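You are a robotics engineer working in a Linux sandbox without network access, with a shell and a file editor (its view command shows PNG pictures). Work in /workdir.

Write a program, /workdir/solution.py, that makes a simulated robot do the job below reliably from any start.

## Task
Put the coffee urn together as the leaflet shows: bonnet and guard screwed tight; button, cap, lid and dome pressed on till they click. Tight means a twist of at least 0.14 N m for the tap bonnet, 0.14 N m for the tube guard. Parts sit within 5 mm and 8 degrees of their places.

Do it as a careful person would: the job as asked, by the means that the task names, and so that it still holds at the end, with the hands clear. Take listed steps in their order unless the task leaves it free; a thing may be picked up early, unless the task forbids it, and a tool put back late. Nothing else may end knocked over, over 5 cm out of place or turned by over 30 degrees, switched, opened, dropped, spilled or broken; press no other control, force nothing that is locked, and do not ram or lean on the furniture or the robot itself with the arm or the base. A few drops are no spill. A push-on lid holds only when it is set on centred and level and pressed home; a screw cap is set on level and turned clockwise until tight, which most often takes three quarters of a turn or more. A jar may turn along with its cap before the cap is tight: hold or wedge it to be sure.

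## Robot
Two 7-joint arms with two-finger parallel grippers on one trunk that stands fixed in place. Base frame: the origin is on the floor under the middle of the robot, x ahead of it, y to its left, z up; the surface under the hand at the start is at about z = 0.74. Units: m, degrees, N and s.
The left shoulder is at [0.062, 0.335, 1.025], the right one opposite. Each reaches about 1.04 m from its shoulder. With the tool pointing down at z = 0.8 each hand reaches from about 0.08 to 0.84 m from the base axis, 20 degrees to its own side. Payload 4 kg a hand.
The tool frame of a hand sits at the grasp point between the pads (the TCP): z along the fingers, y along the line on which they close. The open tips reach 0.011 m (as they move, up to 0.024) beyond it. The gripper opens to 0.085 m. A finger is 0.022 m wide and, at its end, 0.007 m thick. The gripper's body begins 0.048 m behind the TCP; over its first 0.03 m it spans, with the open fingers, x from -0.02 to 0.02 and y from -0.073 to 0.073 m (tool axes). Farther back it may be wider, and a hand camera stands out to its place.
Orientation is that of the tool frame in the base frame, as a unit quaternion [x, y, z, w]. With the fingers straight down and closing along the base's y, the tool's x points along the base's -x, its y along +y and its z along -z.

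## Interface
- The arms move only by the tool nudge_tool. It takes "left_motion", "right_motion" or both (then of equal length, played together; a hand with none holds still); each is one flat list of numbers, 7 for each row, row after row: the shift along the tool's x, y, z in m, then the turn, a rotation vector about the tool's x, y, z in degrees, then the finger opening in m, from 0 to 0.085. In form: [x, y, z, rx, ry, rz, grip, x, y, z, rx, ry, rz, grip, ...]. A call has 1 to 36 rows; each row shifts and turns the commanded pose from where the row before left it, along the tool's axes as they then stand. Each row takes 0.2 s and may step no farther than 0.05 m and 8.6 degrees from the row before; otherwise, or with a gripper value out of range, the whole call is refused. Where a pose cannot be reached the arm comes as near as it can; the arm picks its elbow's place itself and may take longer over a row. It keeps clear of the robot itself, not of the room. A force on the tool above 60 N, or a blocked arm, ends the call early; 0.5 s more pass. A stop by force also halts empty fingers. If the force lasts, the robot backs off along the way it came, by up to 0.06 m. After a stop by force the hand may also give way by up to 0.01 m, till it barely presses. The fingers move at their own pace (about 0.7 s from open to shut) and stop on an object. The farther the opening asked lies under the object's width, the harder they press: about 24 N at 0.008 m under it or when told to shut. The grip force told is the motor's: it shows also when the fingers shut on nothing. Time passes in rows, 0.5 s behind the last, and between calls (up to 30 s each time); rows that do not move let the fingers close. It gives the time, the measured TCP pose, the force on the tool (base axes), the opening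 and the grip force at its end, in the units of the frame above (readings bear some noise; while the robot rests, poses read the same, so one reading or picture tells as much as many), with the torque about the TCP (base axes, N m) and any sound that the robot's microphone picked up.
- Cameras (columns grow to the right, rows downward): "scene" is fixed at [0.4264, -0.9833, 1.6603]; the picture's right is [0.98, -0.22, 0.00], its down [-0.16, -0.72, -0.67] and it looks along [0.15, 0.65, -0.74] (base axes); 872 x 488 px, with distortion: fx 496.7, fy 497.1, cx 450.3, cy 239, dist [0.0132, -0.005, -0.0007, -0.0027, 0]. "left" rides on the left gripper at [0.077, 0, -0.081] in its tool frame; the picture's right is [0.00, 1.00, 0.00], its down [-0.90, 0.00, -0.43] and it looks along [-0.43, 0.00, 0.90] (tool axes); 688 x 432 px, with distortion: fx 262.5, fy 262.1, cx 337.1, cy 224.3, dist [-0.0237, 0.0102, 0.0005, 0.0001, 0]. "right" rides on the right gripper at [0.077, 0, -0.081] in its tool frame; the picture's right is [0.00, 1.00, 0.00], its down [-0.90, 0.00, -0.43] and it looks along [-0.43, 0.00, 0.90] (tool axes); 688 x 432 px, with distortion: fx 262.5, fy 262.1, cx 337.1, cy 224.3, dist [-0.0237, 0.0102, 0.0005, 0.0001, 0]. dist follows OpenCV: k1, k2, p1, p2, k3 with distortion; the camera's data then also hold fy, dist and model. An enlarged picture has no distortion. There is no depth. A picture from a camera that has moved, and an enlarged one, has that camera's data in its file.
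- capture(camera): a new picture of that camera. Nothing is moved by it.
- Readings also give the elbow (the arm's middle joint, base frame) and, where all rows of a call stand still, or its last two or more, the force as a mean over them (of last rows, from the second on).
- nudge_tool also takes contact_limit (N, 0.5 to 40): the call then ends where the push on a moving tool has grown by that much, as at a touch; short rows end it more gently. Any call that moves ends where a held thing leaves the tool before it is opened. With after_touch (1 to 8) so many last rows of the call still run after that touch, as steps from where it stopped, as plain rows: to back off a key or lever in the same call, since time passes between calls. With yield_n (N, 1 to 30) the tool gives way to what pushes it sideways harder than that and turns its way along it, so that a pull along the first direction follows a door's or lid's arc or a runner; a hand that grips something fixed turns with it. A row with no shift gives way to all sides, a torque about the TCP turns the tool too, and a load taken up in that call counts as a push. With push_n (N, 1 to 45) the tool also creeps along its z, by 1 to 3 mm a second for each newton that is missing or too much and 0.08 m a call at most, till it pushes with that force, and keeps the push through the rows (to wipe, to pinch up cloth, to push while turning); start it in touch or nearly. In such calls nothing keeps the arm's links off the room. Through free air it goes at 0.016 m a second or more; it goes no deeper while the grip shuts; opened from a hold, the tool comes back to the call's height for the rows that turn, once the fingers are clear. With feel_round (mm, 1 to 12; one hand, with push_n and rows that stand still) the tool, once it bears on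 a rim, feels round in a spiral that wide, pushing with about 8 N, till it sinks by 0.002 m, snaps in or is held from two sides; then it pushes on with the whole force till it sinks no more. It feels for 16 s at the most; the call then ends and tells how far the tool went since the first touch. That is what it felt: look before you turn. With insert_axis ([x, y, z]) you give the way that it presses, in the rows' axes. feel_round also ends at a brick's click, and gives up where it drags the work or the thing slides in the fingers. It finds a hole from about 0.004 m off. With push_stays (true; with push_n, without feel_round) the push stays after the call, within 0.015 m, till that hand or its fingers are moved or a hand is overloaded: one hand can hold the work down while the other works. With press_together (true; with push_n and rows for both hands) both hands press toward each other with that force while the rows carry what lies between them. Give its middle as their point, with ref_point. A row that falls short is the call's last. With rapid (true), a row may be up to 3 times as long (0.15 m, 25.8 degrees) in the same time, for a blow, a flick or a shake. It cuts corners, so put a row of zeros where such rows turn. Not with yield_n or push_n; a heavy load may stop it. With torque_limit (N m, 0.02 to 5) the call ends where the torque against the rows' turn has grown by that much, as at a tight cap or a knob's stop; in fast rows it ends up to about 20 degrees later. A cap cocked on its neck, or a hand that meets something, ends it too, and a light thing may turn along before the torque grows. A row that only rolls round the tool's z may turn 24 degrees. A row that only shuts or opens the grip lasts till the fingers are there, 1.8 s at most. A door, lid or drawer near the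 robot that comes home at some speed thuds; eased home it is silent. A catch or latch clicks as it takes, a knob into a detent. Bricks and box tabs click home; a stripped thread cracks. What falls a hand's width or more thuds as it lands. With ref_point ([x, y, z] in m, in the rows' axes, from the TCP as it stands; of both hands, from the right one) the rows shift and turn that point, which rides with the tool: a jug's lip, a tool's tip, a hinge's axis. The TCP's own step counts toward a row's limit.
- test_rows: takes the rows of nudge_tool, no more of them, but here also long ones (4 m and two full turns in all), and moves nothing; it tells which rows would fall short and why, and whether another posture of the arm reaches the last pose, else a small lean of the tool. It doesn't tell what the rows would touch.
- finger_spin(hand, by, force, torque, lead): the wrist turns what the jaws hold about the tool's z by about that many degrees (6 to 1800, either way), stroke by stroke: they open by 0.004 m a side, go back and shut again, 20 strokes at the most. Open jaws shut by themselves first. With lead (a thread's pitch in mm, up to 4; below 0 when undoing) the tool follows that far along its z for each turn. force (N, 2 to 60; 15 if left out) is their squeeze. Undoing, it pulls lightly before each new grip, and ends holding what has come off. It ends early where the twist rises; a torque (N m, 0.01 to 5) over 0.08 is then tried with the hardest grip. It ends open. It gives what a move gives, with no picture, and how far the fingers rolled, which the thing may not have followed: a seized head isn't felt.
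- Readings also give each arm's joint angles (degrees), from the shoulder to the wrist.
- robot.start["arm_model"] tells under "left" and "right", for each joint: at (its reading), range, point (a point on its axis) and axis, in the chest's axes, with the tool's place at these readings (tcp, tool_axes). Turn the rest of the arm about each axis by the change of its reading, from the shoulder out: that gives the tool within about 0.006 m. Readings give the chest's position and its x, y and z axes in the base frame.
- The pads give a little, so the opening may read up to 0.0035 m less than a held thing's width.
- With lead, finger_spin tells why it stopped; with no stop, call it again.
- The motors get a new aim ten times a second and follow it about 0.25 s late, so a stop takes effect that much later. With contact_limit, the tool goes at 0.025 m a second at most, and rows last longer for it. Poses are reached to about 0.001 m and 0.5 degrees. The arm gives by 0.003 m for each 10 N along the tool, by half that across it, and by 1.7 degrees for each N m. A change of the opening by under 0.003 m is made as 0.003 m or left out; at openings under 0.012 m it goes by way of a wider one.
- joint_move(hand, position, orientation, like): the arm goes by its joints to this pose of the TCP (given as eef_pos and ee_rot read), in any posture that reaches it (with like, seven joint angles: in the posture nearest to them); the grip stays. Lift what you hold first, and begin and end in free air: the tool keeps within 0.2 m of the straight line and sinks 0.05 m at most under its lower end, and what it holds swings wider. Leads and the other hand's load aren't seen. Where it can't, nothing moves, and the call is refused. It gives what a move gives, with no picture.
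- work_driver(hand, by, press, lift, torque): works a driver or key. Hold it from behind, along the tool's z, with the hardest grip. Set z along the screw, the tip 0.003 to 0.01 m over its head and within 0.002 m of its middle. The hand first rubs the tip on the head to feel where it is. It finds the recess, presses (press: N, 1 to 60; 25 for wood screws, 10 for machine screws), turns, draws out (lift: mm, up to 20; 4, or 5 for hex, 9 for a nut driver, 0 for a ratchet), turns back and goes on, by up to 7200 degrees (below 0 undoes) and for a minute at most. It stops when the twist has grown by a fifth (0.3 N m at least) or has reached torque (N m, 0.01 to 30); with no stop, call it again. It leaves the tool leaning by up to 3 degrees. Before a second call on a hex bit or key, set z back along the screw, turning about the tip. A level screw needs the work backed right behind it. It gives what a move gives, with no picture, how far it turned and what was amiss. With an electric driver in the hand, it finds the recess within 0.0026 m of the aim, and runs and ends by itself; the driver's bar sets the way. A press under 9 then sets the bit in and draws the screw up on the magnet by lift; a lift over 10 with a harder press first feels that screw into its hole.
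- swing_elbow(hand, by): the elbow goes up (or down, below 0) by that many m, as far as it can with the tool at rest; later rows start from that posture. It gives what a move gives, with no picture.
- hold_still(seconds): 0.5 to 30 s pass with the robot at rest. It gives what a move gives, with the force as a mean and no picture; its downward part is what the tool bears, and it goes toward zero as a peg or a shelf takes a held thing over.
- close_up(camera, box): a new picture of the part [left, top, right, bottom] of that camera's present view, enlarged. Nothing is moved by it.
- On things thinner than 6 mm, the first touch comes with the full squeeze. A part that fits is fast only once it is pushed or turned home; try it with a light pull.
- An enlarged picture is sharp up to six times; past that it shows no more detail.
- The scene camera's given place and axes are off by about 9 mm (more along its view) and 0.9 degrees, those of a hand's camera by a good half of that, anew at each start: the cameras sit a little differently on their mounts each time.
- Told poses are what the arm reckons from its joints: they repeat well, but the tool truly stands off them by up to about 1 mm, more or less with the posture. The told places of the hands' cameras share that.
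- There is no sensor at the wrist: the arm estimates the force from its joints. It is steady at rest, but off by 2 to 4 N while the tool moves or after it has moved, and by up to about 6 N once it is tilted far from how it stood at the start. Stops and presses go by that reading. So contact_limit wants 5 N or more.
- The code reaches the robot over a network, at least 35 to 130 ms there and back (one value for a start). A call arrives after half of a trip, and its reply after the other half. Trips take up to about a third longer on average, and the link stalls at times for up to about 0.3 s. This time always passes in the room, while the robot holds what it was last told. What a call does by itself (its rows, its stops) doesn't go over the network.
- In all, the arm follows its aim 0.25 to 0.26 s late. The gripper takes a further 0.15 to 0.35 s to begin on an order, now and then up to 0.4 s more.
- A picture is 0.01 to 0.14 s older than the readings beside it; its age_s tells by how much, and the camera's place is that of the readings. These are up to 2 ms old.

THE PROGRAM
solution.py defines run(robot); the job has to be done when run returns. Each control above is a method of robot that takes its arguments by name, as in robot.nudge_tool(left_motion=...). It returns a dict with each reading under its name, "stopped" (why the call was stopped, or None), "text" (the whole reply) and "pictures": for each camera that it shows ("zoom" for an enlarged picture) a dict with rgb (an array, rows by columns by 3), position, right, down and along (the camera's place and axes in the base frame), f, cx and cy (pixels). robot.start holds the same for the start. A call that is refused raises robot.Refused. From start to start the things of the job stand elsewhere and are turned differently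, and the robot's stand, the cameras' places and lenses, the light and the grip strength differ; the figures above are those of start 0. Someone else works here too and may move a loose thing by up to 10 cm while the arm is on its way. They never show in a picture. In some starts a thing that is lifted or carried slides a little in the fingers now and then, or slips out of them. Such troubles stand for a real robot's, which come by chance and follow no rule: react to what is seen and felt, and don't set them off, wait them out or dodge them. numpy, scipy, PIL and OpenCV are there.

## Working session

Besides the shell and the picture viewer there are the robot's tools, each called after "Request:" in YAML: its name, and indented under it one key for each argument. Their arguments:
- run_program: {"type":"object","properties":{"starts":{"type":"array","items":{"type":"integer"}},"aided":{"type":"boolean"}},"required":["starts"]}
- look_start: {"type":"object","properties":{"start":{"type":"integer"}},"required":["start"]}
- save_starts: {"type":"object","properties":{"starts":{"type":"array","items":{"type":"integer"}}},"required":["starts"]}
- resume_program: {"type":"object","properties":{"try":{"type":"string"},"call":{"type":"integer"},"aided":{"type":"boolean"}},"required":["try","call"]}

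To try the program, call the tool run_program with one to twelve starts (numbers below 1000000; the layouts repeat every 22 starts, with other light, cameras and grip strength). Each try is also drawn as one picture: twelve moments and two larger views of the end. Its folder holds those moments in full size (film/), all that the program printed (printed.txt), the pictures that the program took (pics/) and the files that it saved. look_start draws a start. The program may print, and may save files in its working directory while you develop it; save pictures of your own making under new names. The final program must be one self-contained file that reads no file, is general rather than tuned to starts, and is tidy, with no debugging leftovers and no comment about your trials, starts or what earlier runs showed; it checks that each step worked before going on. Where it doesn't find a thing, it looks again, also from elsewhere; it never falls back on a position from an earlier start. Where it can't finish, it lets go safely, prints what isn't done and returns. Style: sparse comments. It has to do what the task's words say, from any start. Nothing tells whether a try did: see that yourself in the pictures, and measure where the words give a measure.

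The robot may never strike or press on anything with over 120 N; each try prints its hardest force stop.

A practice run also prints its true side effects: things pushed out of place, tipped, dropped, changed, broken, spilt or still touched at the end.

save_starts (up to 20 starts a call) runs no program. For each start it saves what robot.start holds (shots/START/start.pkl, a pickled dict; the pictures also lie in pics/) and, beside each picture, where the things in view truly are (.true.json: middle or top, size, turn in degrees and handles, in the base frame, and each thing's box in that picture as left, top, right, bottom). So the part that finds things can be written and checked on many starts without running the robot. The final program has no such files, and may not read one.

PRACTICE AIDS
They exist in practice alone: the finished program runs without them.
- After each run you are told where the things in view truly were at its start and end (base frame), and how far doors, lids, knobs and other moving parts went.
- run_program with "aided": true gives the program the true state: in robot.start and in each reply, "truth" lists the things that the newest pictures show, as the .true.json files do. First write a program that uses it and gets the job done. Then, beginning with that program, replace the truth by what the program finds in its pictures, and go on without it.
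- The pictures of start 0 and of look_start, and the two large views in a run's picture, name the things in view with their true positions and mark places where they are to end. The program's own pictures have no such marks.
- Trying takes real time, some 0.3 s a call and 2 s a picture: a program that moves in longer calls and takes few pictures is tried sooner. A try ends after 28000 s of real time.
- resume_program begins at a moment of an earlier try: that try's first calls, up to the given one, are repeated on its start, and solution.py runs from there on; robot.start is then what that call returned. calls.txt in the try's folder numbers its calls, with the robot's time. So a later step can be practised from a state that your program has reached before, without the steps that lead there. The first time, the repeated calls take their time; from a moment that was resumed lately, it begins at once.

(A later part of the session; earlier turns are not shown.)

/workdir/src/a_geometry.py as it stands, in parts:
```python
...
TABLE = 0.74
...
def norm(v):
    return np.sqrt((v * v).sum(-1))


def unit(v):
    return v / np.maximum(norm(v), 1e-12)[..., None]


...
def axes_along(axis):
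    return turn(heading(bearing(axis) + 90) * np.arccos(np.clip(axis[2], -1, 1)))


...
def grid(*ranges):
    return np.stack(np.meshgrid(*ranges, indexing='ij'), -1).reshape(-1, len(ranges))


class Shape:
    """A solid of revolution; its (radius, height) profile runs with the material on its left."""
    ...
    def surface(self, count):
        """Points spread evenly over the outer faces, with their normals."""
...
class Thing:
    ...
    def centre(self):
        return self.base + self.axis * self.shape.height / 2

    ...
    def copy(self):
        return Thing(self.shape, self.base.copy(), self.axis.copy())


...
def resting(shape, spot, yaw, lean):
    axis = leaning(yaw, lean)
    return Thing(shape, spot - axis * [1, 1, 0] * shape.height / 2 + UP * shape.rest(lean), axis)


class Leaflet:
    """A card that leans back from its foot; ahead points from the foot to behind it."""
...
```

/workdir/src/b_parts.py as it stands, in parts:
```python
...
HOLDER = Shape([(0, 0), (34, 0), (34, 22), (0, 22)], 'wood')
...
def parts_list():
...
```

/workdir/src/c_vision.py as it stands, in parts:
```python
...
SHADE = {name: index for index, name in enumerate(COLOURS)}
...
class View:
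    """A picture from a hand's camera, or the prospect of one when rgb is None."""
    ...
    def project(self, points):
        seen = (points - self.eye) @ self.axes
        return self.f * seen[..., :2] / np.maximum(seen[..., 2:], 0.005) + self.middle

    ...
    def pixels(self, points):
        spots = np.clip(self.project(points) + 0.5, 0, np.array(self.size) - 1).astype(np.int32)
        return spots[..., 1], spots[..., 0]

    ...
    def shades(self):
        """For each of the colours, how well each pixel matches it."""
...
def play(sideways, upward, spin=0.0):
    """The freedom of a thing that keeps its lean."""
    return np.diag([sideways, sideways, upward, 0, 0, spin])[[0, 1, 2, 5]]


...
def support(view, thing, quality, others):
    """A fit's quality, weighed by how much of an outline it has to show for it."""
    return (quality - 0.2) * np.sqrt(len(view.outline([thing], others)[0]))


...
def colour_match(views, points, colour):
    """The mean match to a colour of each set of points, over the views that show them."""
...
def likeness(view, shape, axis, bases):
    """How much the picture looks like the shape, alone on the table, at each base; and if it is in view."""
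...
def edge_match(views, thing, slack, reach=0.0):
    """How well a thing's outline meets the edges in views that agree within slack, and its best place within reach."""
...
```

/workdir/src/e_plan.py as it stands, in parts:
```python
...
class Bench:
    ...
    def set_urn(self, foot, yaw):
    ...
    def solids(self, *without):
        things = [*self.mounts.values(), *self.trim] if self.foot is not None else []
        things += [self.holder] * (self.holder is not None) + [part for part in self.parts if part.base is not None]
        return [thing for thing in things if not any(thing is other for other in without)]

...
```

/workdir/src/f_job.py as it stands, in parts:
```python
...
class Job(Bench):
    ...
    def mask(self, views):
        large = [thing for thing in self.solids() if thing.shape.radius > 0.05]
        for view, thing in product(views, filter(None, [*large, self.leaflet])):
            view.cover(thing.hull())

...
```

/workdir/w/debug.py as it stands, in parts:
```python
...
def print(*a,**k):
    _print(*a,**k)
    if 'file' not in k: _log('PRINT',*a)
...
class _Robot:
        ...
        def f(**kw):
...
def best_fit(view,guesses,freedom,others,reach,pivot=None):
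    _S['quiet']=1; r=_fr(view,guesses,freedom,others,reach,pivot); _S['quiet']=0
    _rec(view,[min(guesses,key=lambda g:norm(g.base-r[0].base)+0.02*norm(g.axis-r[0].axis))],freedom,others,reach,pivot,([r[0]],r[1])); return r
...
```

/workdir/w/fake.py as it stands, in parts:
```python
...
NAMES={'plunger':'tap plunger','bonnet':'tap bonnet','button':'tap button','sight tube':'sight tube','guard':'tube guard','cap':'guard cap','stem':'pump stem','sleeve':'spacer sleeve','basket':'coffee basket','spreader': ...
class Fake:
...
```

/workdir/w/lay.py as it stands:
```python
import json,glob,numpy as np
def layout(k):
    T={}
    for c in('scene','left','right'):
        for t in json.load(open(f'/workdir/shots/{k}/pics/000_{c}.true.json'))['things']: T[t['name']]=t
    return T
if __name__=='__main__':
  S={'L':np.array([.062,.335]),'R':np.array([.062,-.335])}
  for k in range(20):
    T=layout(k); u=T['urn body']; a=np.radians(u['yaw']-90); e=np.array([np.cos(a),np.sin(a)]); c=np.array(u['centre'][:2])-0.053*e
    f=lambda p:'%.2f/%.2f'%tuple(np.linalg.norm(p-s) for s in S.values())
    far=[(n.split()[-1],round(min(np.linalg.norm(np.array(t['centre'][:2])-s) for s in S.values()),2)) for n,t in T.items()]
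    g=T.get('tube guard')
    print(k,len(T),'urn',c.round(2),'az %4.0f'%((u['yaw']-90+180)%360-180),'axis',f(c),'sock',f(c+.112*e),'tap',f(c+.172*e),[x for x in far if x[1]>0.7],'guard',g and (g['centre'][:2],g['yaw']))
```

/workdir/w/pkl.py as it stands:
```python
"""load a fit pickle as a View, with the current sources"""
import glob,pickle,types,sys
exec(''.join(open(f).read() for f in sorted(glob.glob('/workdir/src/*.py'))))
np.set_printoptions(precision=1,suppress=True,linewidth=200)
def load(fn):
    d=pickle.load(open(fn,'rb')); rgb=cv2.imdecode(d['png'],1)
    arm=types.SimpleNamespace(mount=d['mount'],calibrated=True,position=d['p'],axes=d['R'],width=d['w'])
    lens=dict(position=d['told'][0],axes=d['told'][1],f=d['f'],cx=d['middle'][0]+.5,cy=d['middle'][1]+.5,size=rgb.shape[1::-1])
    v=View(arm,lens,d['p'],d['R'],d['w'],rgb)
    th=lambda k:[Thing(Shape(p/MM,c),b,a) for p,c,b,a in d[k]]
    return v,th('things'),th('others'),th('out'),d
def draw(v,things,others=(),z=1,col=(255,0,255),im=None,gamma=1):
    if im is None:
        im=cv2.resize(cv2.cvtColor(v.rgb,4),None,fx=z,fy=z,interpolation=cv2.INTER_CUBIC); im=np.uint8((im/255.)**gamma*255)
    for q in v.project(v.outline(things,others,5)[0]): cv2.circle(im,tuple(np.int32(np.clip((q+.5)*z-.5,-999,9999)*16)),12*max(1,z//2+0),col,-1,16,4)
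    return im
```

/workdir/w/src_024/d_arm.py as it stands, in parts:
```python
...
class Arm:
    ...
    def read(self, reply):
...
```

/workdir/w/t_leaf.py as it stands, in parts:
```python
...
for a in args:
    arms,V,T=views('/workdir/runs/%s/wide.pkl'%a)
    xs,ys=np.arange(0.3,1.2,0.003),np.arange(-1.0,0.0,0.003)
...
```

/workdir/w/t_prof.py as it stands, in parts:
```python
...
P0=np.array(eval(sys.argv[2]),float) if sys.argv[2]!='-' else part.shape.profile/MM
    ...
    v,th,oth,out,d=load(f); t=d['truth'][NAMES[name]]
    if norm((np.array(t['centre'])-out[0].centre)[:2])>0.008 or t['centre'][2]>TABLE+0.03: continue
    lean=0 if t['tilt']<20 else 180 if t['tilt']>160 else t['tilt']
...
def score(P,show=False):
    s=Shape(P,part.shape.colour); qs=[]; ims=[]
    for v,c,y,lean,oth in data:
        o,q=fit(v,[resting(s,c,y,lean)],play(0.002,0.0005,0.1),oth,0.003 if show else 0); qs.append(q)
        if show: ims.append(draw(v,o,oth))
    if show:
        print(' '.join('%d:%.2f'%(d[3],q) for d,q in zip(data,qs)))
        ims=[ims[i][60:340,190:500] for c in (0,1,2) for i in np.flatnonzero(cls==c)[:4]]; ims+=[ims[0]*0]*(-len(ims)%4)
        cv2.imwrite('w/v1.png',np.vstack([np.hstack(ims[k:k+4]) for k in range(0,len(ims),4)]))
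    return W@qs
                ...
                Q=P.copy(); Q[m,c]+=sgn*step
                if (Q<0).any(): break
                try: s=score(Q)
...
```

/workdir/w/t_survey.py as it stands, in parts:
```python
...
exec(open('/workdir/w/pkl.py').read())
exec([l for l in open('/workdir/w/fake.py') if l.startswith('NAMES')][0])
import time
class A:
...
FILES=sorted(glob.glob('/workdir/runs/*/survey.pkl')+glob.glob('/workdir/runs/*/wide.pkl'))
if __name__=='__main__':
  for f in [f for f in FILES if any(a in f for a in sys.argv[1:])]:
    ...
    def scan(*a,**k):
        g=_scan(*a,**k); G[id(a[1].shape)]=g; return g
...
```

```bash
cd /workdir && cat w/t_survey.py | head -40; cat > w/t_scan.py <<'E'
"""t_scan.py run part n0 n1 : scan offline on the wide views of a search"""
exec(open('/workdir/w/fake.py').read().split("if __name__")[0])
import types
def world_of(run,n0,n1):
    W,T0,T=pickle.load(open('/workdir/runs/%s/wide.pkl'%run,'rb')); V=[]
    for d in W:
        if n0<=d['n']<=n1:
            rgb=cv2.imdecode(d['png'],1); arm=types.SimpleNamespace(mount=d['mount'],calibrated=True)
            V.append(View(arm,dict(position=d['told'][0],axes=d['told'][1],f=d['f'],cx=d['middle'][0]+.5,cy=d['middle'][1]+.5,size=rgb.shape[1::-1]),d['p'],d['R'],d['w'],rgb))
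    st=sorted(glob.glob('/workdir/runs/%s/state_*.pkl'%run),key=lambda f:int(f.split('_')[-1][:-4]))[0]; d=pickle.load(open(st,'rb'))
    j=Job(Fake(0)); j.area=d['area']; j.leaflet=Leaflet(*d['leaflet']); j.holder=Thing(HOLDER,d['holder'])
    for p,s in zip(j.parts,d['parts']): p.base,p.axis=s[:2]
    j.set_urn(d['foot'],d['yaw'])
    for p in j.parts:
        t=T[NAMES[p.name]]
        if norm(p.centre-t['centre'])>0.01: r=resting(p.shape,np.r_[t['centre'][:2],TABLE],0,t['tilt']); p.base,p.axis=r.base,r.axis
    return j,V,T
if __name__=='__main__':
    run,name,n0,n1=sys.argv[1:5]; j,V,T=world_of(run,int(n0),int(n1)); p={p.name:p for p in j.parts}[name]; true=p.copy(); p.base=None; p.fallen=True
    j.mask(V); known=[*j.solids(p,j.holder),j.leaflet]
    print('true',true.centre,true.lean)
    for s,t in scan(V,p,j.area+[0,-.05,.012,-.012],0.0015,known)[:8]: print('%.3f'%s,t.centre,round(t.lean),round(1000*norm(t.centre-true.centre)))
    ims=[]
    for v in V:
        if v.open[v.pixels(true.centre)]:
            print('like',likeness(v,p.shape,true.axis,true.base[None]),'edge %.2f'%edge_match([v],true,0.0015,0.005)[0])
            x,y=np.int32(v.project(true.centre)); b=lambda im: cv2.resize(cv2.copyMakeBorder(im,30,30,30,30,0)[y:y+60,x:x+60],None,fx=4,fy=4,interpolation=cv2.INTER_NEAREST)
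            ims.append(np.vstack([b(cv2.cvtColor(v.rgb,4)),b(cv2.cvtColor(np.uint8(np.float32(v.shades[SHADE[p.shape.colour]])*255),8))]))
    cv2.imwrite('w/v1.png',np.hstack(ims[:6]))
E
python3 w/t_scan.py 034_start78 bonnet 411 437
```

```text
"""offline survey on saved wide views"""
exec(open('/workdir/w/pkl.py').read())
exec([l for l in open('/workdir/w/fake.py') if l.startswith('NAMES')][0])
import time
class A:
    def __init__(s): s.mount=np.zeros(6); s.calibrated=False
def views(f):
    arms={'left':A(),'right':A()}; V=[]
    if f.endswith('survey.pkl'):
        T={}
        for d in pickle.load(open(f,'rb')):
            T.update({t['name']:t for t in d['truth']}); p=d['pic']
            K=np.array([[p['f'],0,p['cx']],[0,p['fy'],p['cy']],[0,0,1]]); K2=K.copy();K2[1,1]=p['f']
            rgb=cv2.undistort(p['rgb'],K,np.array(p['dist'],float),None,K2)
            lens=dict(position=np.array(p['position']),axes=Rotation.from_matrix(np.array([p['right'],p['down'],p['along']]).T).as_matrix(),f=p['f'],cx=p['cx'],cy=p['cy'],size=(688,432))
            V.append(View(arms[d['side']],lens,d['p'],d['R'],d['w'],rgb))
    else:
        W,T,_=pickle.load(open(f,'rb'))
        for d in [d for d in W if d['ctx']=='survey'][:10]:
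            rgb=cv2.imdecode(d['png'],1); lens=dict(position=d['told'][0],axes=d['told'][1],f=d['f'],cx=d['middle'][0]+.5,cy=d['middle'][1]+.5,size=rgb.shape[1::-1])
            V.append(View(arms[d['side']],lens,d['p'],d['R'],d['w'],rgb))
    return list(arms.values()),V,T
def job(arms,V):
    j=Job.__new__(Job); j.arms,j.parts=arms,parts_list(); j.foot=j.yaw=j.leaflet=j.holder=None; j.mounts,j.trim={n:Thing(s,UP*TABLE) for n,s in MOUNTS.items()},[]
    j.look_round=lambda vary=0:V
    return j
FILES=sorted(glob.glob('/workdir/runs/*/survey.pkl')+glob.glob('/workdir/runs/*/wide.pkl'))
if __name__=='__main__':
  for f in [f for f in FILES if any(a in f for a in sys.argv[1:])]:
    arms,V,T=views(f)
    if not T: continue
    j=job(arms,V); G={}; _scan=scan
    def scan(*a,**k):
        g=_scan(*a,**k); G[id(a[1].shape)]=g; return g
    t0=time.time()
    try: j.survey()
    except Setback as e: print(f,e); continue
    finally: scan=_scan
    u=T['urn body']; c=np.array(u['centre'])-0.053*heading(u['yaw']-90.); s=''
    for p in j.parts:
true [0.486 0.014 0.748] 180.0
0.331 [0.486 0.015 0.748] 180 1
0.331 [0.486 0.015 0.747] 0 1
0.166 [0.488 0.02  0.756] 90 11
0.161 [0.49  0.02  0.756] 90 11
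0.151 [0.489 0.011 0.756] 90 10
0.146 [0.49  0.01  0.756] 90 10
0.146 [0.753 0.198 0.756] 90 324
0.145 [0.783 0.124 0.756] 90 317
like (array([0.866]), array([ True])) edge 0.38
like (array([0.81]), array([ True])) edge 0.37
like (array([0.232]), array([ True])) edge 0.37
like (array([0.704]), array([ True])) edge 0.33
like (array([0.901]), array([ True])) edge 0.40
like (array([0.921]), array([ True])) edge 0.33
```

View /workdir/w/v1.png

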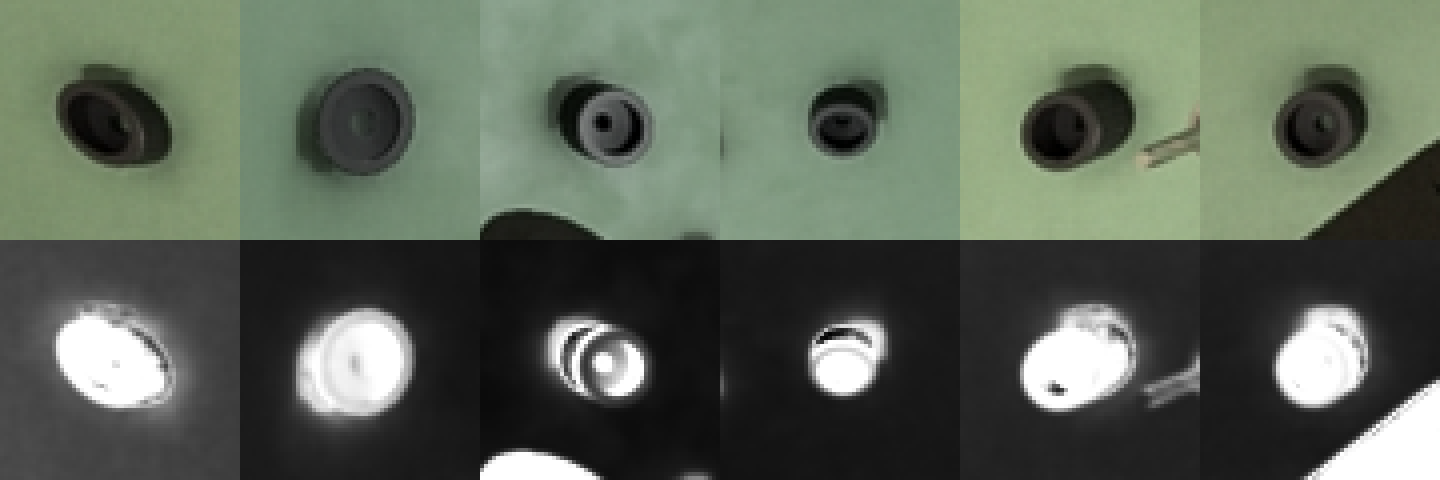

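```bash
cd /workdir && cat > w/t_tumble.py <<'E'
exec(open('/workdir/w/pkl.py').read())
exec([l for l in open('/workdir/w/fake.py') if l.startswith('NAMES')][0])
import time
P={p.name.split()[-1]:p for p in parts_list()}
seen=set()
def tint(v,b):
    pts,n=(x@axes_along(b.axis).T for x in b.shape.surface(200)); pts=pts+b.base
    return float(colour_match([v],pts[(n*unit(v.eye-pts)).sum(1)>0.3],b.shape.colour))
for fn in sys.argv[1:]:
    v,th,ot,out,d=load(fn); G=P[fn.split('_')[-2]]; t=d['truth'].get(NAMES[G.name])
    key=(fn.split('/')[1],G.name,tuple(np.round(th[0].centre[:2]/0.03)),t['tilt'])
    off=1000*norm((th[0].centre-t['centre'])[:2])
    if key in seen or (t['centre'][2]>TABLE+0.019 and off<30) or t['tilt']<5 and off<30 and np.random.rand()<0.6: continue
    seen.add(key); t0=time.time()
    reach=0.011+G.shape.radius/3; spot=np.r_[th[0].centre[:2],TABLE]; s=''
    for leans in ([0],[180],range(48,165,12)):
        odd=len(leans)>1
        fr=np.diag([.005,.005,.0008,.1,.1,.1]) if odd else play(0.005,0.0008,0.1)
        b,q=best_fit(v,[resting(G.shape,spot,y,l) for y,l in grid(range(0,360,12) if odd else [0],leans)],fr,ot,reach)
        s+=' | %3d q%.2f s%4.1f c%.2f e%3.0f'%(b.lean,q,support(v,b,q,ot),tint(v,b),1000*norm(b.centre-t['centre']))
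    print(G.name.ljust(7),'true %3d off %3d'%(t['tilt'],off),fn[14:16],fn.split('/')[-1][:3],s,'%.0fs'%(time.time()-t0),flush=True)
E
(python3 w/t_tumble.py runs/034*/fits/*_{dome,cap}_locate.pkl runs/033_start66/fits/15[17]_dome_locate.pkl > w/o1.txt &  python3 w/t_tumble.py runs/034*/fits/*_{button,bonnet}_locate.pkl > w/o2.txt; wait); cat w/o1.txt w/o2.txt | awk '$5<30' | sort -k1,1 -k3,3n; echo; cat w/o1.txt w/o2.txt | awk '$5>=30' | grep -E "q0\.[3-9]"
```

```text
bonnet  true   0 off   0 74 002  |   0 q0.72 s 6.1 c0.94 e  2 | 180 q0.31 s 1.8 c0.94 e  1 | 142 q0.25 s 0.9 c0.88 e  9 3s
bonnet  true   0 off   0 75 003  |   0 q0.74 s 6.4 c0.94 e  1 | 180 q0.32 s 2.1 c0.94 e  1 | 143 q0.27 s 1.2 c0.90 e  9 4s
bonnet  true   0 off   0 77 002  |   0 q0.56 s 4.7 c0.94 e  2 | 180 q0.26 s 1.1 c0.93 e  1 | 160 q0.28 s 1.3 c0.93 e  6 3s
bonnet  true   0 off   0 79 001  |   0 q0.61 s 5.8 c0.96 e  2 | 180 q0.38 s 3.1 c0.95 e  2 | 117 q0.36 s 2.2 c0.64 e 12 4s
bonnet  true   0 off   1 78 001  |   0 q0.65 s 6.0 c0.74 e  2 | 180 q0.30 s 1.6 c0.72 e  2 |  43 q0.30 s 1.3 c0.62 e 10 3s
bonnet  true   0 off   2 76 002  |   0 q0.66 s 5.4 c0.94 e  1 | 180 q0.32 s 2.0 c0.94 e  1 |  98 q0.23 s 0.5 c0.81 e 13 3s
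bonnet  true  90 off   1 77 009  |   0 q0.16 s-0.6 c0.84 e 10 | 180 q0.11 s-1.7 c0.90 e  9 |  94 q0.33 s 2.0 c0.92 e  1 3s
bonnet  true  90 off   4 74 006  |   0 q0.14 s-0.8 c0.62 e 12 | 180 q0.13 s-1.2 c0.72 e 13 |  87 q0.43 s 3.9 c0.89 e  1 4s
bonnet  true  90 off   8 75 006  |   0 q0.18 s-0.3 c0.73 e  9 | 180 q0.12 s-1.3 c0.65 e 11 |  95 q0.35 s 2.5 c0.83 e  1 4s
bonnet  true  90 off   8 77 006  |   0 q0.18 s-0.3 c0.85 e 10 | 180 q0.13 s-1.2 c0.86 e 10 |  94 q0.38 s 3.1 c0.93 e  3 3s
bonnet  true  98 off   4 76 009  |   0 q0.23 s 0.4 c0.74 e 11 | 180 q0.16 s-0.8 c0.72 e 11 |  97 q0.55 s 6.0 c0.79 e  1 4s
bonnet  true  98 off   5 76 006  |   0 q0.16 s-0.6 c0.70 e 10 | 180 q0.15 s-0.9 c0.59 e 13 |  96 q0.56 s 6.1 c0.77 e  1 4s
bonnet  true  99 off   2 78 006  |   0 q0.17 s-0.4 c0.67 e 10 | 180 q0.11 s-1.6 c0.56 e 16 |  98 q0.52 s 5.4 c0.69 e  1 4s
bonnet  true  99 off   2 79 006  |   0 q0.25 s 0.7 c0.82 e 10 | 180 q0.17 s-0.6 c0.82 e 10 |  98 q0.54 s 5.9 c0.89 e  1 4s
button  true   0 off   0 74 011  |   0 q0.92 s 7.1 c0.94 e  0 | 180 q0.19 s-0.2 c0.94 e  1 | 145 q0.29 s 1.5 c0.80 e  4 5s
button  true   0 off   0 75 011  |   0 q0.84 s 8.3 c0.92 e  2 | 180 q0.25 s 0.7 c0.89 e  1 |  67 q0.38 s 1.9 c0.78 e  6 4s
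button  true   0 off   0 77 014  |   0 q0.78 s 6.8 c0.94 e  1 | 180 q0.25 s 0.8 c0.91 e  2 |  42 q0.46 s 3.2 c0.78 e  6 4s
button  true   0 off   0 79 012  |   0 q0.87 s 7.1 c0.94 e  1 | 180 q0.22 s 0.3 c0.93 e  1 | 157 q0.29 s 1.4 c0.80 e  4 4s
button  true   0 off   1 78 013  |   0 q0.84 s 8.1 c0.93 e  2 | 180 q0.21 s 0.1 c0.82 e  4 |  56 q0.40 s 2.1 c0.84 e  8 4s
button  true   0 off   4 76 013  |   0 q0.74 s 6.3 c0.94 e  2 | 180 q0.20 s 0.0 c0.78 e  3 |  39 q0.49 s 3.7 c0.81 e  5 4s
button  true  85 off   1 79 017  |   0 q0.19 s-0.1 c0.81 e  3 | 180 q0.19 s-0.2 c0.78 e  3 |  85 q0.74 s 8.5 c0.91 e  1 4s
button  true 180 off   2 76 020  |   0 q0.33 s 1.7 c0.89 e  2 | 180 q0.65 s 7.1 c0.94 e  2 | 128 q0.41 s 3.3 c0.86 e  5 5s
button  true 180 off  19 74 016  |   0 q0.24 s 0.5 c0.76 e  4 | 180 q0.18 s-0.3 c0.65 e  6 | 170 q0.43 s 3.5 c0.84 e  4 5s
button  true 180 off  21 76 017  |   0 q0.21 s 0.1 c0.66 e  4 | 180 q0.13 s-1.1 c0.54 e  6 | 152 q0.26 s 0.9 c0.72 e  5 5s
cap     true   0 off   0 74 027  |   0 q0.71 s 7.6 c0.80 e  1 | 180 q0.36 s 2.7 c0.77 e  3 | 146 q0.58 s 6.2 c0.37 e 15 4s
cap     true   0 off   0 75 064  |   0 q0.69 s 7.3 c0.87 e  1 | 180 q0.23 s 0.5 c0.84 e  2 | 109 q0.32 s 1.8 c0.51 e  9 3s
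cap     true   0 off   1 74 035  |   0 q0.68 s 6.8 c0.95 e  1 | 180 q0.48 s 4.4 c0.92 e  1 | 156 q0.36 s 2.5 c0.89 e  4 3s
cap     true   0 off   1 77 031  |   0 q0.70 s 7.0 c0.95 e  2 | 180 q0.49 s 4.6 c0.94 e  1 | 154 q0.39 s 3.0 c0.91 e  4 3s
cap     true   0 off   1 78 039  |   0 q0.67 s 6.5 c0.95 e  2 | 180 q0.45 s 4.0 c0.94 e  2 | 159 q0.43 s 3.7 c0.93 e  5 4s
cap     true   0 off   1 79 022  |   0 q0.71 s 7.5 c0.84 e  2 | 180 q0.36 s 2.7 c0.82 e  4 |  99 q0.36 s 2.5 c0.55 e  9 4s
cap     true   0 off   3 76 030  |   0 q0.63 s 5.9 c0.95 e  4 | 180 q0.48 s 4.5 c0.95 e  4 | 162 q0.46 s 4.1 c0.93 e  5 3s
cap     true  90 off   2 77 035  |   0 q0.15 s-0.8 c0.45 e  8 | 180 q0.14 s-0.9 c0.56 e  8 |  89 q0.70 s 8.6 c0.86 e  1 5s
cap     true  90 off   3 74 032  |   0 q0.19 s-0.2 c0.71 e 11 | 180 q0.16 s-0.6 c0.60 e  8 |  89 q0.59 s 5.8 c0.70 e  1 4s
cap     true 180 off  18 79 027  |   0 q0.23 s 0.4 c0.58 e  5 | 180 q0.25 s 0.8 c0.60 e  4 | 159 q0.37 s 2.9 c0.71 e  5 5s
dome    true   0 off   0 75 081  |   0 q0.59 s 5.0 c0.72 e  2 | 180 q0.17 s-0.5 c0.70 e  1 |  73 q0.43 s 2.9 c0.78 e  3 4s
dome    true   0 off   0 76 033  |   0 q0.69 s 6.2 c0.70 e  2 | 180 q0.33 s 1.9 c0.68 e  1 | 160 q0.42 s 3.3 c0.66 e  4 4s
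dome    true   0 off   0 79 035  |   0 q0.61 s 5.3 c0.68 e  2 | 180 q0.43 s 3.5 c0.64 e  2 | 161 q0.40 s 3.0 c0.66 e  4 4s
dome    true   0 off   1 74 046  |   0 q0.49 s 3.7 c0.64 e  2 | 180 q0.41 s 3.1 c0.65 e  0 | 161 q0.41 s 3.2 c0.67 e  4 4s
dome    true   0 off   1 77 040  |   0 q0.44 s 3.1 c0.55 e  3 | 180 q0.24 s 0.5 c0.67 e  2 |  64 q0.47 s 3.5 c0.68 e  2 4s
dome    true   0 off   1 78 060  |   0 q0.67 s 6.0 c0.84 e  2 | 180 q0.27 s 1.1 c0.86 e  2 | 153 q0.35 s 2.3 c0.83 e  4 4s
dome    true  53 off   6 75 091  |   0 q0.32 s 1.6 c0.85 e  1 | 180 q0.19 s-0.2 c0.86 e  1 |  60 q0.37 s 2.1 c0.84 e  3 4s
dome    true  90 off   1 74 053  |   0 q0.26 s 0.8 c0.48 e  4 | 180 q0.16 s-0.6 c0.55 e  2 |  47 q0.39 s 2.4 c0.53 e  1 4s
dome    true  90 off   1 78 064  |   0 q0.29 s 1.1 c0.56 e  2 | 180 q0.19 s-0.2 c0.69 e  2 |  89 q0.50 s 4.4 c0.53 e  3 4s
dome    true  90 off   2 75 086  |   0 q0.36 s 1.9 c0.66 e  2 | 180 q0.20 s 0.1 c0.74 e  2 |  69 q0.37 s 2.1 c0.69 e  2 4s
dome    true  90 off   2 76 047  |   0 q0.29 s 1.1 c0.62 e  1 | 180 q0.24 s 0.6 c0.63 e  4 |  90 q0.61 s 6.2 c0.54 e  3 4s
dome    true  90 off   3 74 050  |   0 q0.28 s 1.1 c0.69 e  2 | 180 q0.19 s-0.2 c0.77 e  1 |  70 q0.32 s 1.6 c0.64 e  2 4s
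dome    true 157 off   1 74 066  |   0 q0.29 s 1.2 c0.60 e  3 | 180 q0.16 s-0.6 c0.49 e  8 | 156 q0.60 s 6.1 c0.71 e  3 4s
dome    true 180 off   0 66 151  |   0 q0.41 s 2.7 c0.29 e  1 | 180 q0.59 s 5.8 c0.21 e  2 | 144 q0.41 s 3.2 c0.25 e  4 4s
dome    true 180 off   4 66 157  |   0 q0.48 s 3.6 c0.70 e  1 | 180 q0.54 s 5.1 c0.70 e  1 | 143 q0.39 s 2.8 c0.76 e  5 4s

dome    true 157 off 557 77 043  |   0 q0.33 s 1.7 c0.09 e927 | 180 q0.20 s-0.0 c0.15 e926 |  48 q0.39 s 2.4 c0.13 e927 3s
dome    true 157 off 449 77 048  |   0 q0.18 s-0.2 c0.00 e868 | 180 q0.16 s-0.5 c0.00 e867 |  52 q0.30 s 1.3 c0.00 e869 3s
dome    true  87 off 158 79 044  |   0 q0.50 s 3.9 c0.22 e161 | 180 q0.33 s 1.9 c0.26 e161 | 161 q0.42 s 3.4 c0.27 e161 4s
cap     true   0 off  31 78 043  |   0 q0.21 s 0.1 c0.01 e 44 | 180 q0.17 s-0.5 c0.02 e 44 |  73 q0.39 s 2.9 c0.01 e 42 4s
button  true   0 off 469 77 022  |   0 q0.38 s 2.2 c0.84 e471 | 180 q0.74 s 8.6 c0.90 e471 | 133 q0.43 s 3.7 c0.75 e472 4s
button  true  85 off  75 78 026  |   0 q0.43 s 2.9 c0.09 e 82 | 180 q0.20 s-0.1 c0.08 e 82 |  50 q0.34 s 1.8 c0.08 e 80 4s
button  true  85 off  82 78 029  |   0 q0.33 s 1.7 c0.05 e 82 | 180 q0.22 s 0.3 c0.05 e 87 | 116 q0.31 s 1.6 c0.04 e 94 4s
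bonnet  true 180 off 495 74 084  |   0 q0.08 s-1.4 c0.71 e493 | 180 q0.07 s-2.0 c0.73 e493 | 108 q0.30 s 1.4 c0.73 e487 4s
bonnet  true 180 off 469 74 087  |   0 q0.10 s-1.3 c0.76 e477 | 180 q0.08 s-1.8 c0.76 e477 |  97 q0.40 s 2.6 c0.77 e468 3s
bonnet  true 180 off 429 74 096  |   0 q0.21 s 0.1 c0.14 e419 | 180 q0.15 s-0.5 c0.19 e418 |  91 q0.32 s 1.3 c0.10 e423 3s
bonnet  true 180 off 762 74 100  |   0 q0.09 s-1.6 c0.64 e760 | 180 q0.06 s-2.4 c0.55 e745 |  59 q0.31 s 1.7 c0.57 e762 4s
bonnet  true 180 off 244 75 109  |   0 q0.16 s-0.3 c0.28 e253 | 180 q0.11 s-0.9 c0.28 e229 |  57 q0.42 s 2.0 c0.14 e229 4s
bonnet  true 180 off 185 75 110  |   0 q0.21 s 0.1 c0.76 e181 | 180 q0.12 s-0.8 c0.71 e181 |  79 q0.34 s 1.8 c0.71 e179 5s
bonnet  true 180 off 442 75 113  |   0 q0.09 s-1.6 c0.17 e439 | 180 q0.06 s-2.0 c0.18 e443 | 122 q0.34 s 1.5 c0.21 e441 4s
bonnet  true 180 off 293 76 065  |   0 q0.17 s-0.3 c0.38 e296 | 180 q0.15 s-0.7 c0.42 e294 |  90 q0.43 s 2.8 c0.28 e307 3s
bonnet  true 180 off 375 76 067  |   0 q0.12 s-1.2 c0.23 e383 | 180 q0.09 s-2.1 c0.13 e377 |  91 q0.34 s 2.5 c0.27 e376 5s
bonnet  true 180 off 148 76 077  |   0 q0.09 s-0.9 c0.77 e140 | 180 q0.10 s-1.1 c0.75 e141 |  65 q0.40 s 1.6 c0.74 e142 4s
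bonnet  true 180 off 318 78 075  |   0 q0.05 s-1.8 c0.73 e326 | 180 q0.04 s-2.5 c0.73 e322 |  82 q0.34 s 1.8 c0.14 e303 3s
bonnet  true  90 off 367 79 067  |   0 q0.04 s-1.7 c0.52 e368 | 180 q0.02 s-2.7 c0.51 e370 |  96 q0.31 s 1.5 c0.55 e363 3s
bonnet  true  90 off 347 79 073  |   0 q0.07 s-1.3 c0.33 e338 | 180 q0.08 s-1.9 c0.51 e354 |  96 q0.34 s 2.1 c0.56 e341 3s
bonnet  true  90 off 384 79 079  |   0 q0.18 s-0.2 c0.36 e388 | 180 q0.13 s-0.9 c0.43 e389 |  90 q0.44 s 2.9 c0.40 e380 3s
```

```bash
cd /workdir && python3 - <<'E'
s=open('w/t_prof.py').read()
s=s.replace("if (Q<0).any(): break","if (Q<0).any() or np.abs(Q-P0).max()>2.5: break").replace("for c in (0,1,2) for i in np.flatnonzero(cls==c)[:4]","for c in (0,1,2) for i in np.flatnonzero(cls==c)[-4:]").replace("[60:340,190:500]","[76:356,190:500]")
s=s.replace("t['centre'][2]>TABLE+0.03","t['centre'][2]>TABLE+0.018")
open('w/t_prof.py','w').write(s)
E
F="runs/033_start6[789]/fits/*dome_locate.pkl runs/033_start7[012]/fits/*dome_locate.pkl runs/033_start66/fits/15[17]_dome_locate.pkl runs/034_start75/fits/0{81,86,91}_dome_locate.pkl runs/034_start76/fits/0{33,47}_dome_locate.pkl runs/034_start79/fits/035_dome_locate.pkl  runs/034_start77/fits/040_dome_locate.pkl runs/034_start78/fits/06[04]_dome_locate.pkl runs/034_start74/fits/0{46,53,66}_dome_locate.pkl"
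eval python3 w/t_prof.py dome "'[(0,0),(7.3,0),(8,2.5),(8,11.7),(14,11.7),(14,21.6),(11,27.9),(0,28)]'" $F
eval python3 w/t_prof.py dome "'[(0,0),(7.3,0),(8,2.5),(8,11.7),(14,11.7),(14,20),(11,26),(6,28),(0,28)]'" $F
```

```text
0:0.70 0:0.75 0:0.80 0:0.49 0:0.79 0:0.66 180:0.52 180:0.47 0:0.58 90:0.56 53:0.48 0:0.75 90:0.51 0:0.65 0:0.42 0:0.72 90:0.61 0:0.53 90:0.54 157:0.62
0:0.73 0:0.79 0:0.84 0:0.60 0:0.83 0:0.76 180:0.57 180:0.52 0:0.68 90:0.55 53:0.56 0:0.77 90:0.46 0:0.70 0:0.62 0:0.75 90:0.61 0:0.63 90:0.55 157:0.63
dome 0.609 [(0.0, 0.0), (7.6, 0.0), (8.0, 2.5), (8.0, 11.1), (14.0, 11.1), (14.0, 21.0), (11.0, 27.0), (0.0, 28.0)]
0:0.72 0:0.73 0:0.68 0:0.72 0:0.69 0:0.75 180:0.47 180:0.40 0:0.57 90:0.44 53:0.46 0:0.73 90:0.44 0:0.75 0:0.60 0:0.71 90:0.46 0:0.72 90:0.40 157:0.48
0:0.83 0:0.83 0:0.86 0:0.70 0:0.86 0:0.80 180:0.62 180:0.53 0:0.69 90:0.56 53:0.64 0:0.85 90:0.44 0:0.83 0:0.70 0:0.85 90:0.61 0:0.76 90:0.53 157:0.61
dome 0.644 [(0.0, 0.0), (7.3, 0.0), (8.0, 2.5), (8.0, 10.5), (14.0, 10.5), (14.0, 20.3), (11.3, 26.0), (7.8, 28.0), (0.0, 28.0)]
```

View /workdir/w/v1.png

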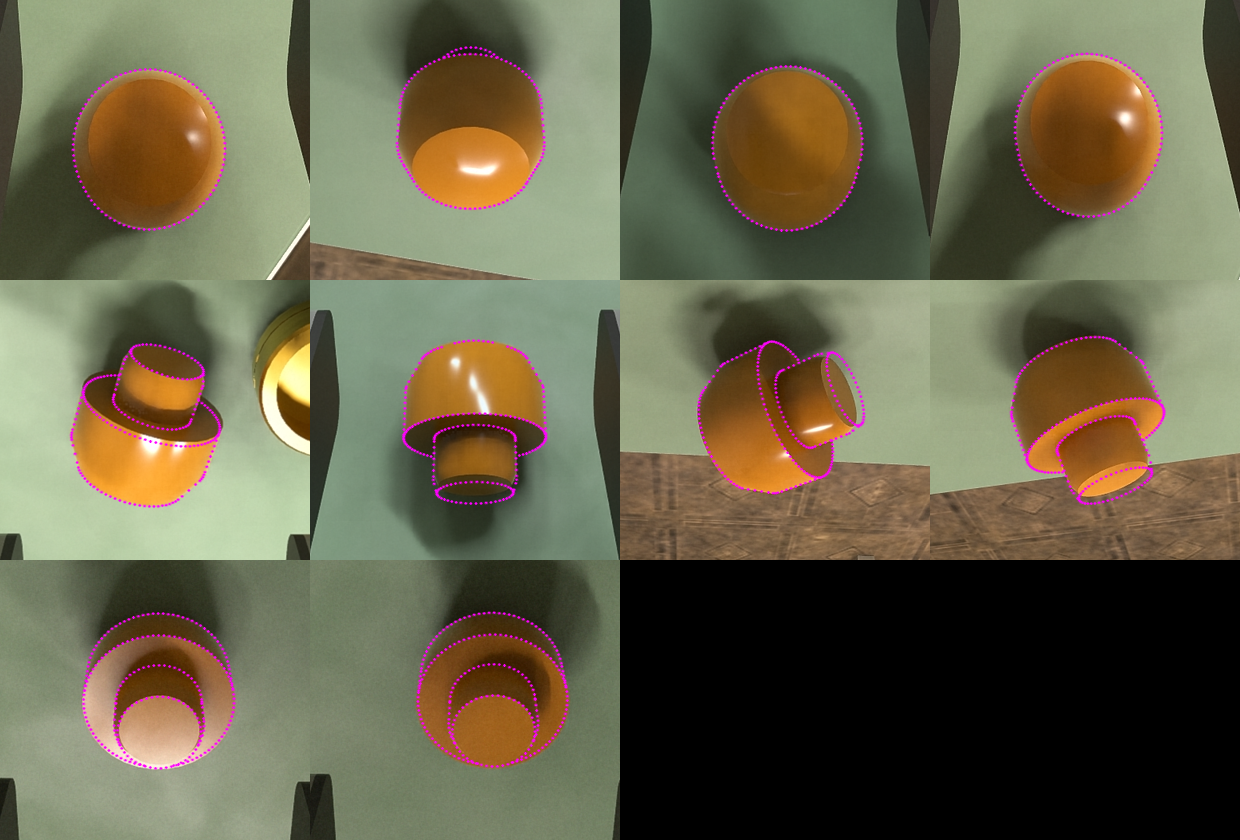

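```bash
cd /workdir && cat > w/t_dome.py <<'E'
exec(open('/workdir/w/pkl.py').read())
S=Shape(eval(sys.argv[1]),'orange'); o=''
for fn in sys.argv[2:]:
    v,th,ot,out,d=load(fn); t=d['truth']['lid dome']
    if 'locate' in fn:
        spot=np.r_[th[0].centre[:2],TABLE]; r={}
        for lean in (0,53,90,157,180):
            b,q=best_fit(v,[resting(S,spot,y,lean) for y in (np.arange(0,360,10) if lean%180 else [0])],play(0.005,0.0008,0.2),ot,0.0157); r[lean]=(support(v,b,q,ot),q,1000*norm(b.centre-t['centre']))
        k=min(r,key=lambda l:abs(l-t['tilt'])); w=max((l for l in r if l!=k),key=lambda l:r[l][0])
        o+=' | %d q%.2f %.1f/%.1f(%d) e%.1f'%(k,r[k][1],r[k][0],r[w][0],w,r[k][2])
    else:
        b,q=best_fit(v,[Thing(S,th[0].base,th[0].axis)],d['freedom'],ot,d['reach'],d['pivot']); o+=' | %s q%.2f dz%.1f'%(fn.split('_')[-1][:4],q,1000*(b.centre[2]-t['centre'][2]))
print(sys.argv[1],'\n',o)
E
F="runs/033_start6[78]/fits/*dome_locate.pkl runs/033_start70/fits/*dome_locate.pkl runs/033_start66/fits/15[17]_dome_locate.pkl runs/034_start75/fits/0{81,86,91}_dome_locate.pkl runs/034_start77/fits/040_dome_locate.pkl runs/034_start78/fits/064_dome_locate.pkl runs/034_start74/fits/0{46,53,66}_dome_locate.pkl runs/033_start6[789]/fits/*dome_{inspect,measure_load,empty}.pkl"
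(eval python3 w/t_dome.py "'[(0,0),(7.3,0),(8,2.5),(8,10.5),(14,10.5),(14,20.3),(11.3,26),(7.8,28),(0,28)]'" $F &
eval python3 w/t_dome.py "'[(0,0.5),(7.3,0.5),(8,2.5),(8,10.5),(14,10.5),(14,20.3),(11,26.3),(5,28),(0,28)]'" $F ; wait)
(eval python3 w/t_dome.py "'[(0,0.5),(7.3,0.5),(8,2.5),(8,10.7),(14,10.7),(14,20.7),(11,26.7),(0,28)]'" $F &
eval python3 w/t_dome.py "'[(0,0),(7.3,0),(8,2.5),(8,10),(14,10),(14,20),(11,26),(0,28)]'" $F ; wait)
```

```text
[(0,0),(7.3,0),(8,2.5),(8,10.5),(14,10.5),(14,20.3),(11.3,26),(7.8,28),(0,28)] 
  | 0 q0.83 6.2/3.8(53) e1.1 | 0 q0.83 6.5/4.3(53) e0.7 | 0 q0.78 5.7/2.9(180) e1.7 | 180 q0.65 6.9/4.5(0) e1.0 | 180 q0.60 6.1/5.0(0) e1.1 | 0 q0.69 5.5/3.3(90) e0.5 | 90 q0.56 5.3/2.5(53) e1.7 | 53 q0.65 5.4/2.2(0) e1.3 | 0 q0.75 6.0/3.3(53) e1.4 | 90 q0.61 6.1/3.2(53) e1.9 | 0 q0.82 5.9/3.0(180) e1.4 | 90 q0.54 5.1/2.8(53) e0.8 | 157 q0.61 6.2/1.6(90) e2.2 | insp q0.89 dz0.2 | insp q0.88 dz0.2 | insp q0.88 dz0.3 | load q0.84 dz0.6 | load q0.88 dz-0.0 | load q0.85 dz-0.8 | load q0.83 dz-1.3 | load q0.87 dz-0.3 | load q0.86 dz-0.5 | empt q0.65 dz228.3 | empt q0.69 dz229.8 | empt q0.68 dz229.8 | empt q0.72 dz232.5 | empt q0.87 dz233.3 | empt q0.85 dz232.6 | empt q0.53 dz227.4 | empt q0.56 dz228.2 | empt q0.57 dz228.5
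[(0,0.5),(7.3,0.5),(8,2.5),(8,10.5),(14,10.5),(14,20.3),(11,26.3),(5,28),(0,28)] 
  | 0 q0.73 7.0/3.3(53) e1.1 | 0 q0.80 7.8/3.5(53) e0.7 | 0 q0.76 7.3/2.8(180) e1.7 | 180 q0.66 7.2/3.8(0) e1.1 | 180 q0.61 6.3/4.0(0) e1.2 | 0 q0.72 6.7/2.2(90) e0.6 | 90 q0.56 5.3/1.2(53) e1.7 | 53 q0.62 5.6/1.2(90) e1.2 | 0 q0.79 7.4/1.9(90) e1.4 | 90 q0.62 6.2/1.4(53) e2.0 | 0 q0.75 7.0/3.0(180) e1.4 | 90 q0.56 5.3/2.4(53) e0.9 | 157 q0.60 6.0/1.2(90) e2.1 | insp q0.79 dz0.2 | insp q0.78 dz0.3 | insp q0.83 dz0.5 | load q0.75 dz0.8 | load q0.77 dz0.0 | load q0.74 dz-0.6 | load q0.73 dz-1.0 | load q0.82 dz-0.1 | load q0.80 dz-0.4 | empt q0.41 dz228.2 | empt q0.41 dz229.3 | empt q0.40 dz229.4 | empt q0.42 dz232.4 | empt q0.50 dz233.2 | empt q0.49 dz232.6 | empt q0.40 dz226.9 | empt q0.43 dz227.9 | empt q0.40 dz228.0
[(0,0),(7.3,0),(8,2.5),(8,10),(14,10),(14,20),(11,26),(0,28)] 
  | 0 q0.74 7.0/2.8(53) e1.1 | 0 q0.80 7.9/3.2(53) e0.7 | 0 q0.76 7.2/2.9(180) e1.4 | 180 q0.71 7.9/3.8(0) e1.0 | 180 q0.66 7.1/4.1(0) e1.1 | 0 q0.74 6.9/2.2(90) e0.7 | 90 q0.56 5.4/1.4(53) e1.2 | 53 q0.62 5.6/1.0(90) e0.9 | 0 q0.79 7.5/1.7(90) e1.2 | 90 q0.64 6.5/1.5(53) e1.7 | 0 q0.74 6.9/3.1(180) e1.2 | 90 q0.57 5.5/2.5(53) e0.4 | 157 q0.64 6.6/1.2(90) e1.7 | insp q0.80 dz0.5 | insp q0.79 dz0.4 | insp q0.83 dz0.7 | load q0.75 dz1.0 | load q0.77 dz0.2 | load q0.74 dz-0.4 | load q0.73 dz-0.8 | load q0.82 dz-0.1 | load q0.79 dz-0.4 | empt q0.41 dz228.4 | empt q0.41 dz229.5 | empt q0.40 dz229.7 | empt q0.42 dz232.6 | empt q0.50 dz233.5 | empt q0.49 dz232.8 | empt q0.40 dz227.2 | empt q0.43 dz228.1 | empt q0.41 dz228.2
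[(0,0.5),(7.3,0.5),(8,2.5),(8,10.7),(14,10.7),(14,20.7),(11,26.7),(0,28)] 
  | 0 q0.74 7.0/2.7(53) e1.2 | 0 q0.80 7.9/2.9(53) e0.9 | 0 q0.75 7.1/2.8(180) e1.9 | 180 q0.65 7.0/3.8(0) e1.2 | 180 q0.60 6.2/4.2(0) e1.2 | 0 q0.74 6.9/2.3(90) e1.1 | 90 q0.56 5.3/1.3(53) e1.9 | 53 q0.61 5.5/1.0(90) e1.5 | 0 q0.79 7.5/1.7(90) e1.8 | 90 q0.63 6.4/1.5(53) e2.1 | 0 q0.74 6.8/2.9(180) e1.6 | 90 q0.55 5.3/2.5(53) e0.8 | 157 q0.63 6.4/1.2(90) e2.3 | insp q0.80 dz-0.2 | insp q0.79 dz-0.2 | insp q0.84 dz0.0 | load q0.73 dz0.4 | load q0.77 dz-0.4 | load q0.74 dz-1.0 | load q0.74 dz-1.4 | load q0.82 dz-0.7 | load q0.81 dz-0.9 | empt q0.41 dz228.1 | empt q0.41 dz229.1 | empt q0.41 dz229.2 | empt q0.42 dz232.1 | empt q0.50 dz232.9 | empt q0.49 dz232.2 | empt q0.41 dz226.7 | empt q0.44 dz227.7 | empt q0.43 dz227.9
```

```bash
cd /workdir && cat > w/t_supp.py <<'E'
exec(open('/workdir/w/pkl.py').read())
exec([l for l in open('/workdir/w/fake.py') if l.startswith('NAMES')][0]); N={k.split()[-1]:v for k,v in NAMES.items()}
import collections
D=collections.defaultdict(dict)
for fn in sys.argv[1:]:
    v,th,ot,out,d=load(fn); n=fn.split('_')[-2]; t=d['truth'].get(N[n])
    if not t: continue
    e=1000*norm(out[0].centre-t['centre']); s=support(v,out[0],d['q'],ot); k=(fn.split('/')[1],d['png'].size)
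    if k not in D[n] or s>D[n][k][0]: D[n][k]=(round(float(s),1),round(float(d['q']),2),round(e),round(float(out[0].lean)),t['tilt'],fn[5:8]+fn[14:16]+'/'+fn.split('/')[-1][:3])
for n,x in D.items():
    g=sorted(y for y in x.values() if y[2]<5); b=sorted(y for y in x.values() if y[2]>=5)
    print(n,len(g),'low',g[:3],'minq',min(y[1] for y in g),'\n     bad',b[-3:])
E
python3 w/t_supp.py runs/02[567]*/fits/*_locate.pkl runs/03[23]*/fits/*_locate.pkl
```

```text
plunger 58 low [(4.0, 0.53, 3, 90, 90, '03263/003'), (4.2, 0.54, 2, 90, 90, '03263/009'), (4.3, 0.54, 1, 90, 90, '03263/033')] minq 0.53 
     bad []
bonnet 43 low [(4.9, 0.56, 2, 0, 0, '02536/006'), (5.0, 0.57, 2, 0, 0, '03366/015'), (5.1, 0.58, 1, 0, 0, '03257/012')] minq 0.56 
     bad [(-2.3, 0.04, 41, 0, 0, '02640/006'), (-2.0, 0.05, 56, 0, 0, '03369/016'), (-1.8, 0.07, 70, 0, 0, '02750/006')]
button 47 low [(3.3, 0.45, 2, 90, 85, '03260/021'), (5.3, 0.63, 2, 90, 85, '03260/028'), (5.5, 0.62, 1, 90, 85, '03260/024')] minq 0.45 
     bad [(-2.2, 0.03, 89, 0, 0, '03262/019'), (-2.0, 0.04, 80, 0, 0, '02645/015'), (7.6, 0.8, 5, 0, 1, '02645/014')]
tube 39 low [(4.4, 0.69, 1, 0, 0, '02536/027'), (4.4, 0.69, 1, 0, 0, '02752/019'), (4.5, 0.7, 2, 0, 0, '02535/019')] minq 0.69 
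     bad [(7.3, 0.68, 148, 0, 0, '03258/028'), (7.4, 0.68, 117, 0, 0, '03257/028'), (7.8, 0.71, 83, 0, 0, '03259/025')]
guard 114 low [(2.8, 0.39, 1, 92, 92, '03262/042'), (3.0, 0.41, 1, 92, 92, '02641/025'), (3.4, 0.46, 1, 92, 92, '03262/044')] minq 0.39 
     bad [(0.8, 0.27, 431, 92, 25, '03261/065'), (1.0, 0.29, 447, 92, 25, '03261/062'), (1.5, 0.33, 442, 180, 25, '03261/060')]
cap 43 low [(6.4, 0.64, 2, 0, 0, '02644/035'), (6.6, 0.65, 3, 0, 0, '02532/039'), (6.6, 0.66, 2, 0, 0, '02539/036')] minq 0.64 
     bad [(-2.9, 0.0, 93, 0, 0, '02647/036')]
stem 41 low [(5.6, 0.55, 1, 0, 0, '02752/046'), (5.6, 0.57, 1, 0, 0, '02536/048'), (6.4, 0.61, 1, 0, 0, '02755/045')] minq 0.55 
     bad []
sleeve 52 low [(5.3, 0.61, 0, 90, 90, '02749/050'), (5.5, 0.56, 2, 90, 90, '02537/048'), (5.9, 0.6, 1, 0, 0, '03262/078')] minq 0.56 
     bad [(-2.5, 0.03, 72, 0, 0, '03367/090')]
basket 40 low [(5.0, 0.46, 2, 0, 0, '02536/058'), (5.3, 0.48, 2, 0, 0, '02755/055'), (6.0, 0.51, 1, 0, 0, '02532/057')] minq 0.46 
     bad []
spreader 58 low [(6.2, 0.62, 2, 0, 0, '02644/058'), (6.2, 0.68, 2, 0, 0, '02644/055'), (6.4, 0.68, 2, 0, 0, '03366/121')] minq 0.62 
     bad []
lid 44 low [(6.4, 0.64, 0, 0, 0, '02532/067'), (6.6, 0.66, 2, 0, 0, '02536/072'), (6.7, 0.67, 3, 0, 0, '02754/060')] minq 0.64 
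     bad [(-2.5, 0.03, 84, 0, 0, '02537/076'), (7.6, 0.8, 164, 0, 0, '03258/092')]
dome 39 low [(3.2, 0.45, 1, 0, 180, '03366/151'), (3.8, 0.5, 1, 0, 180, '03366/157'), (4.0, 0.52, 1, 0, 180, '03366/166')] minq 0.45 
     bad [(-1.8, 0.06, 61, 0, 180, '03366/150')]
```

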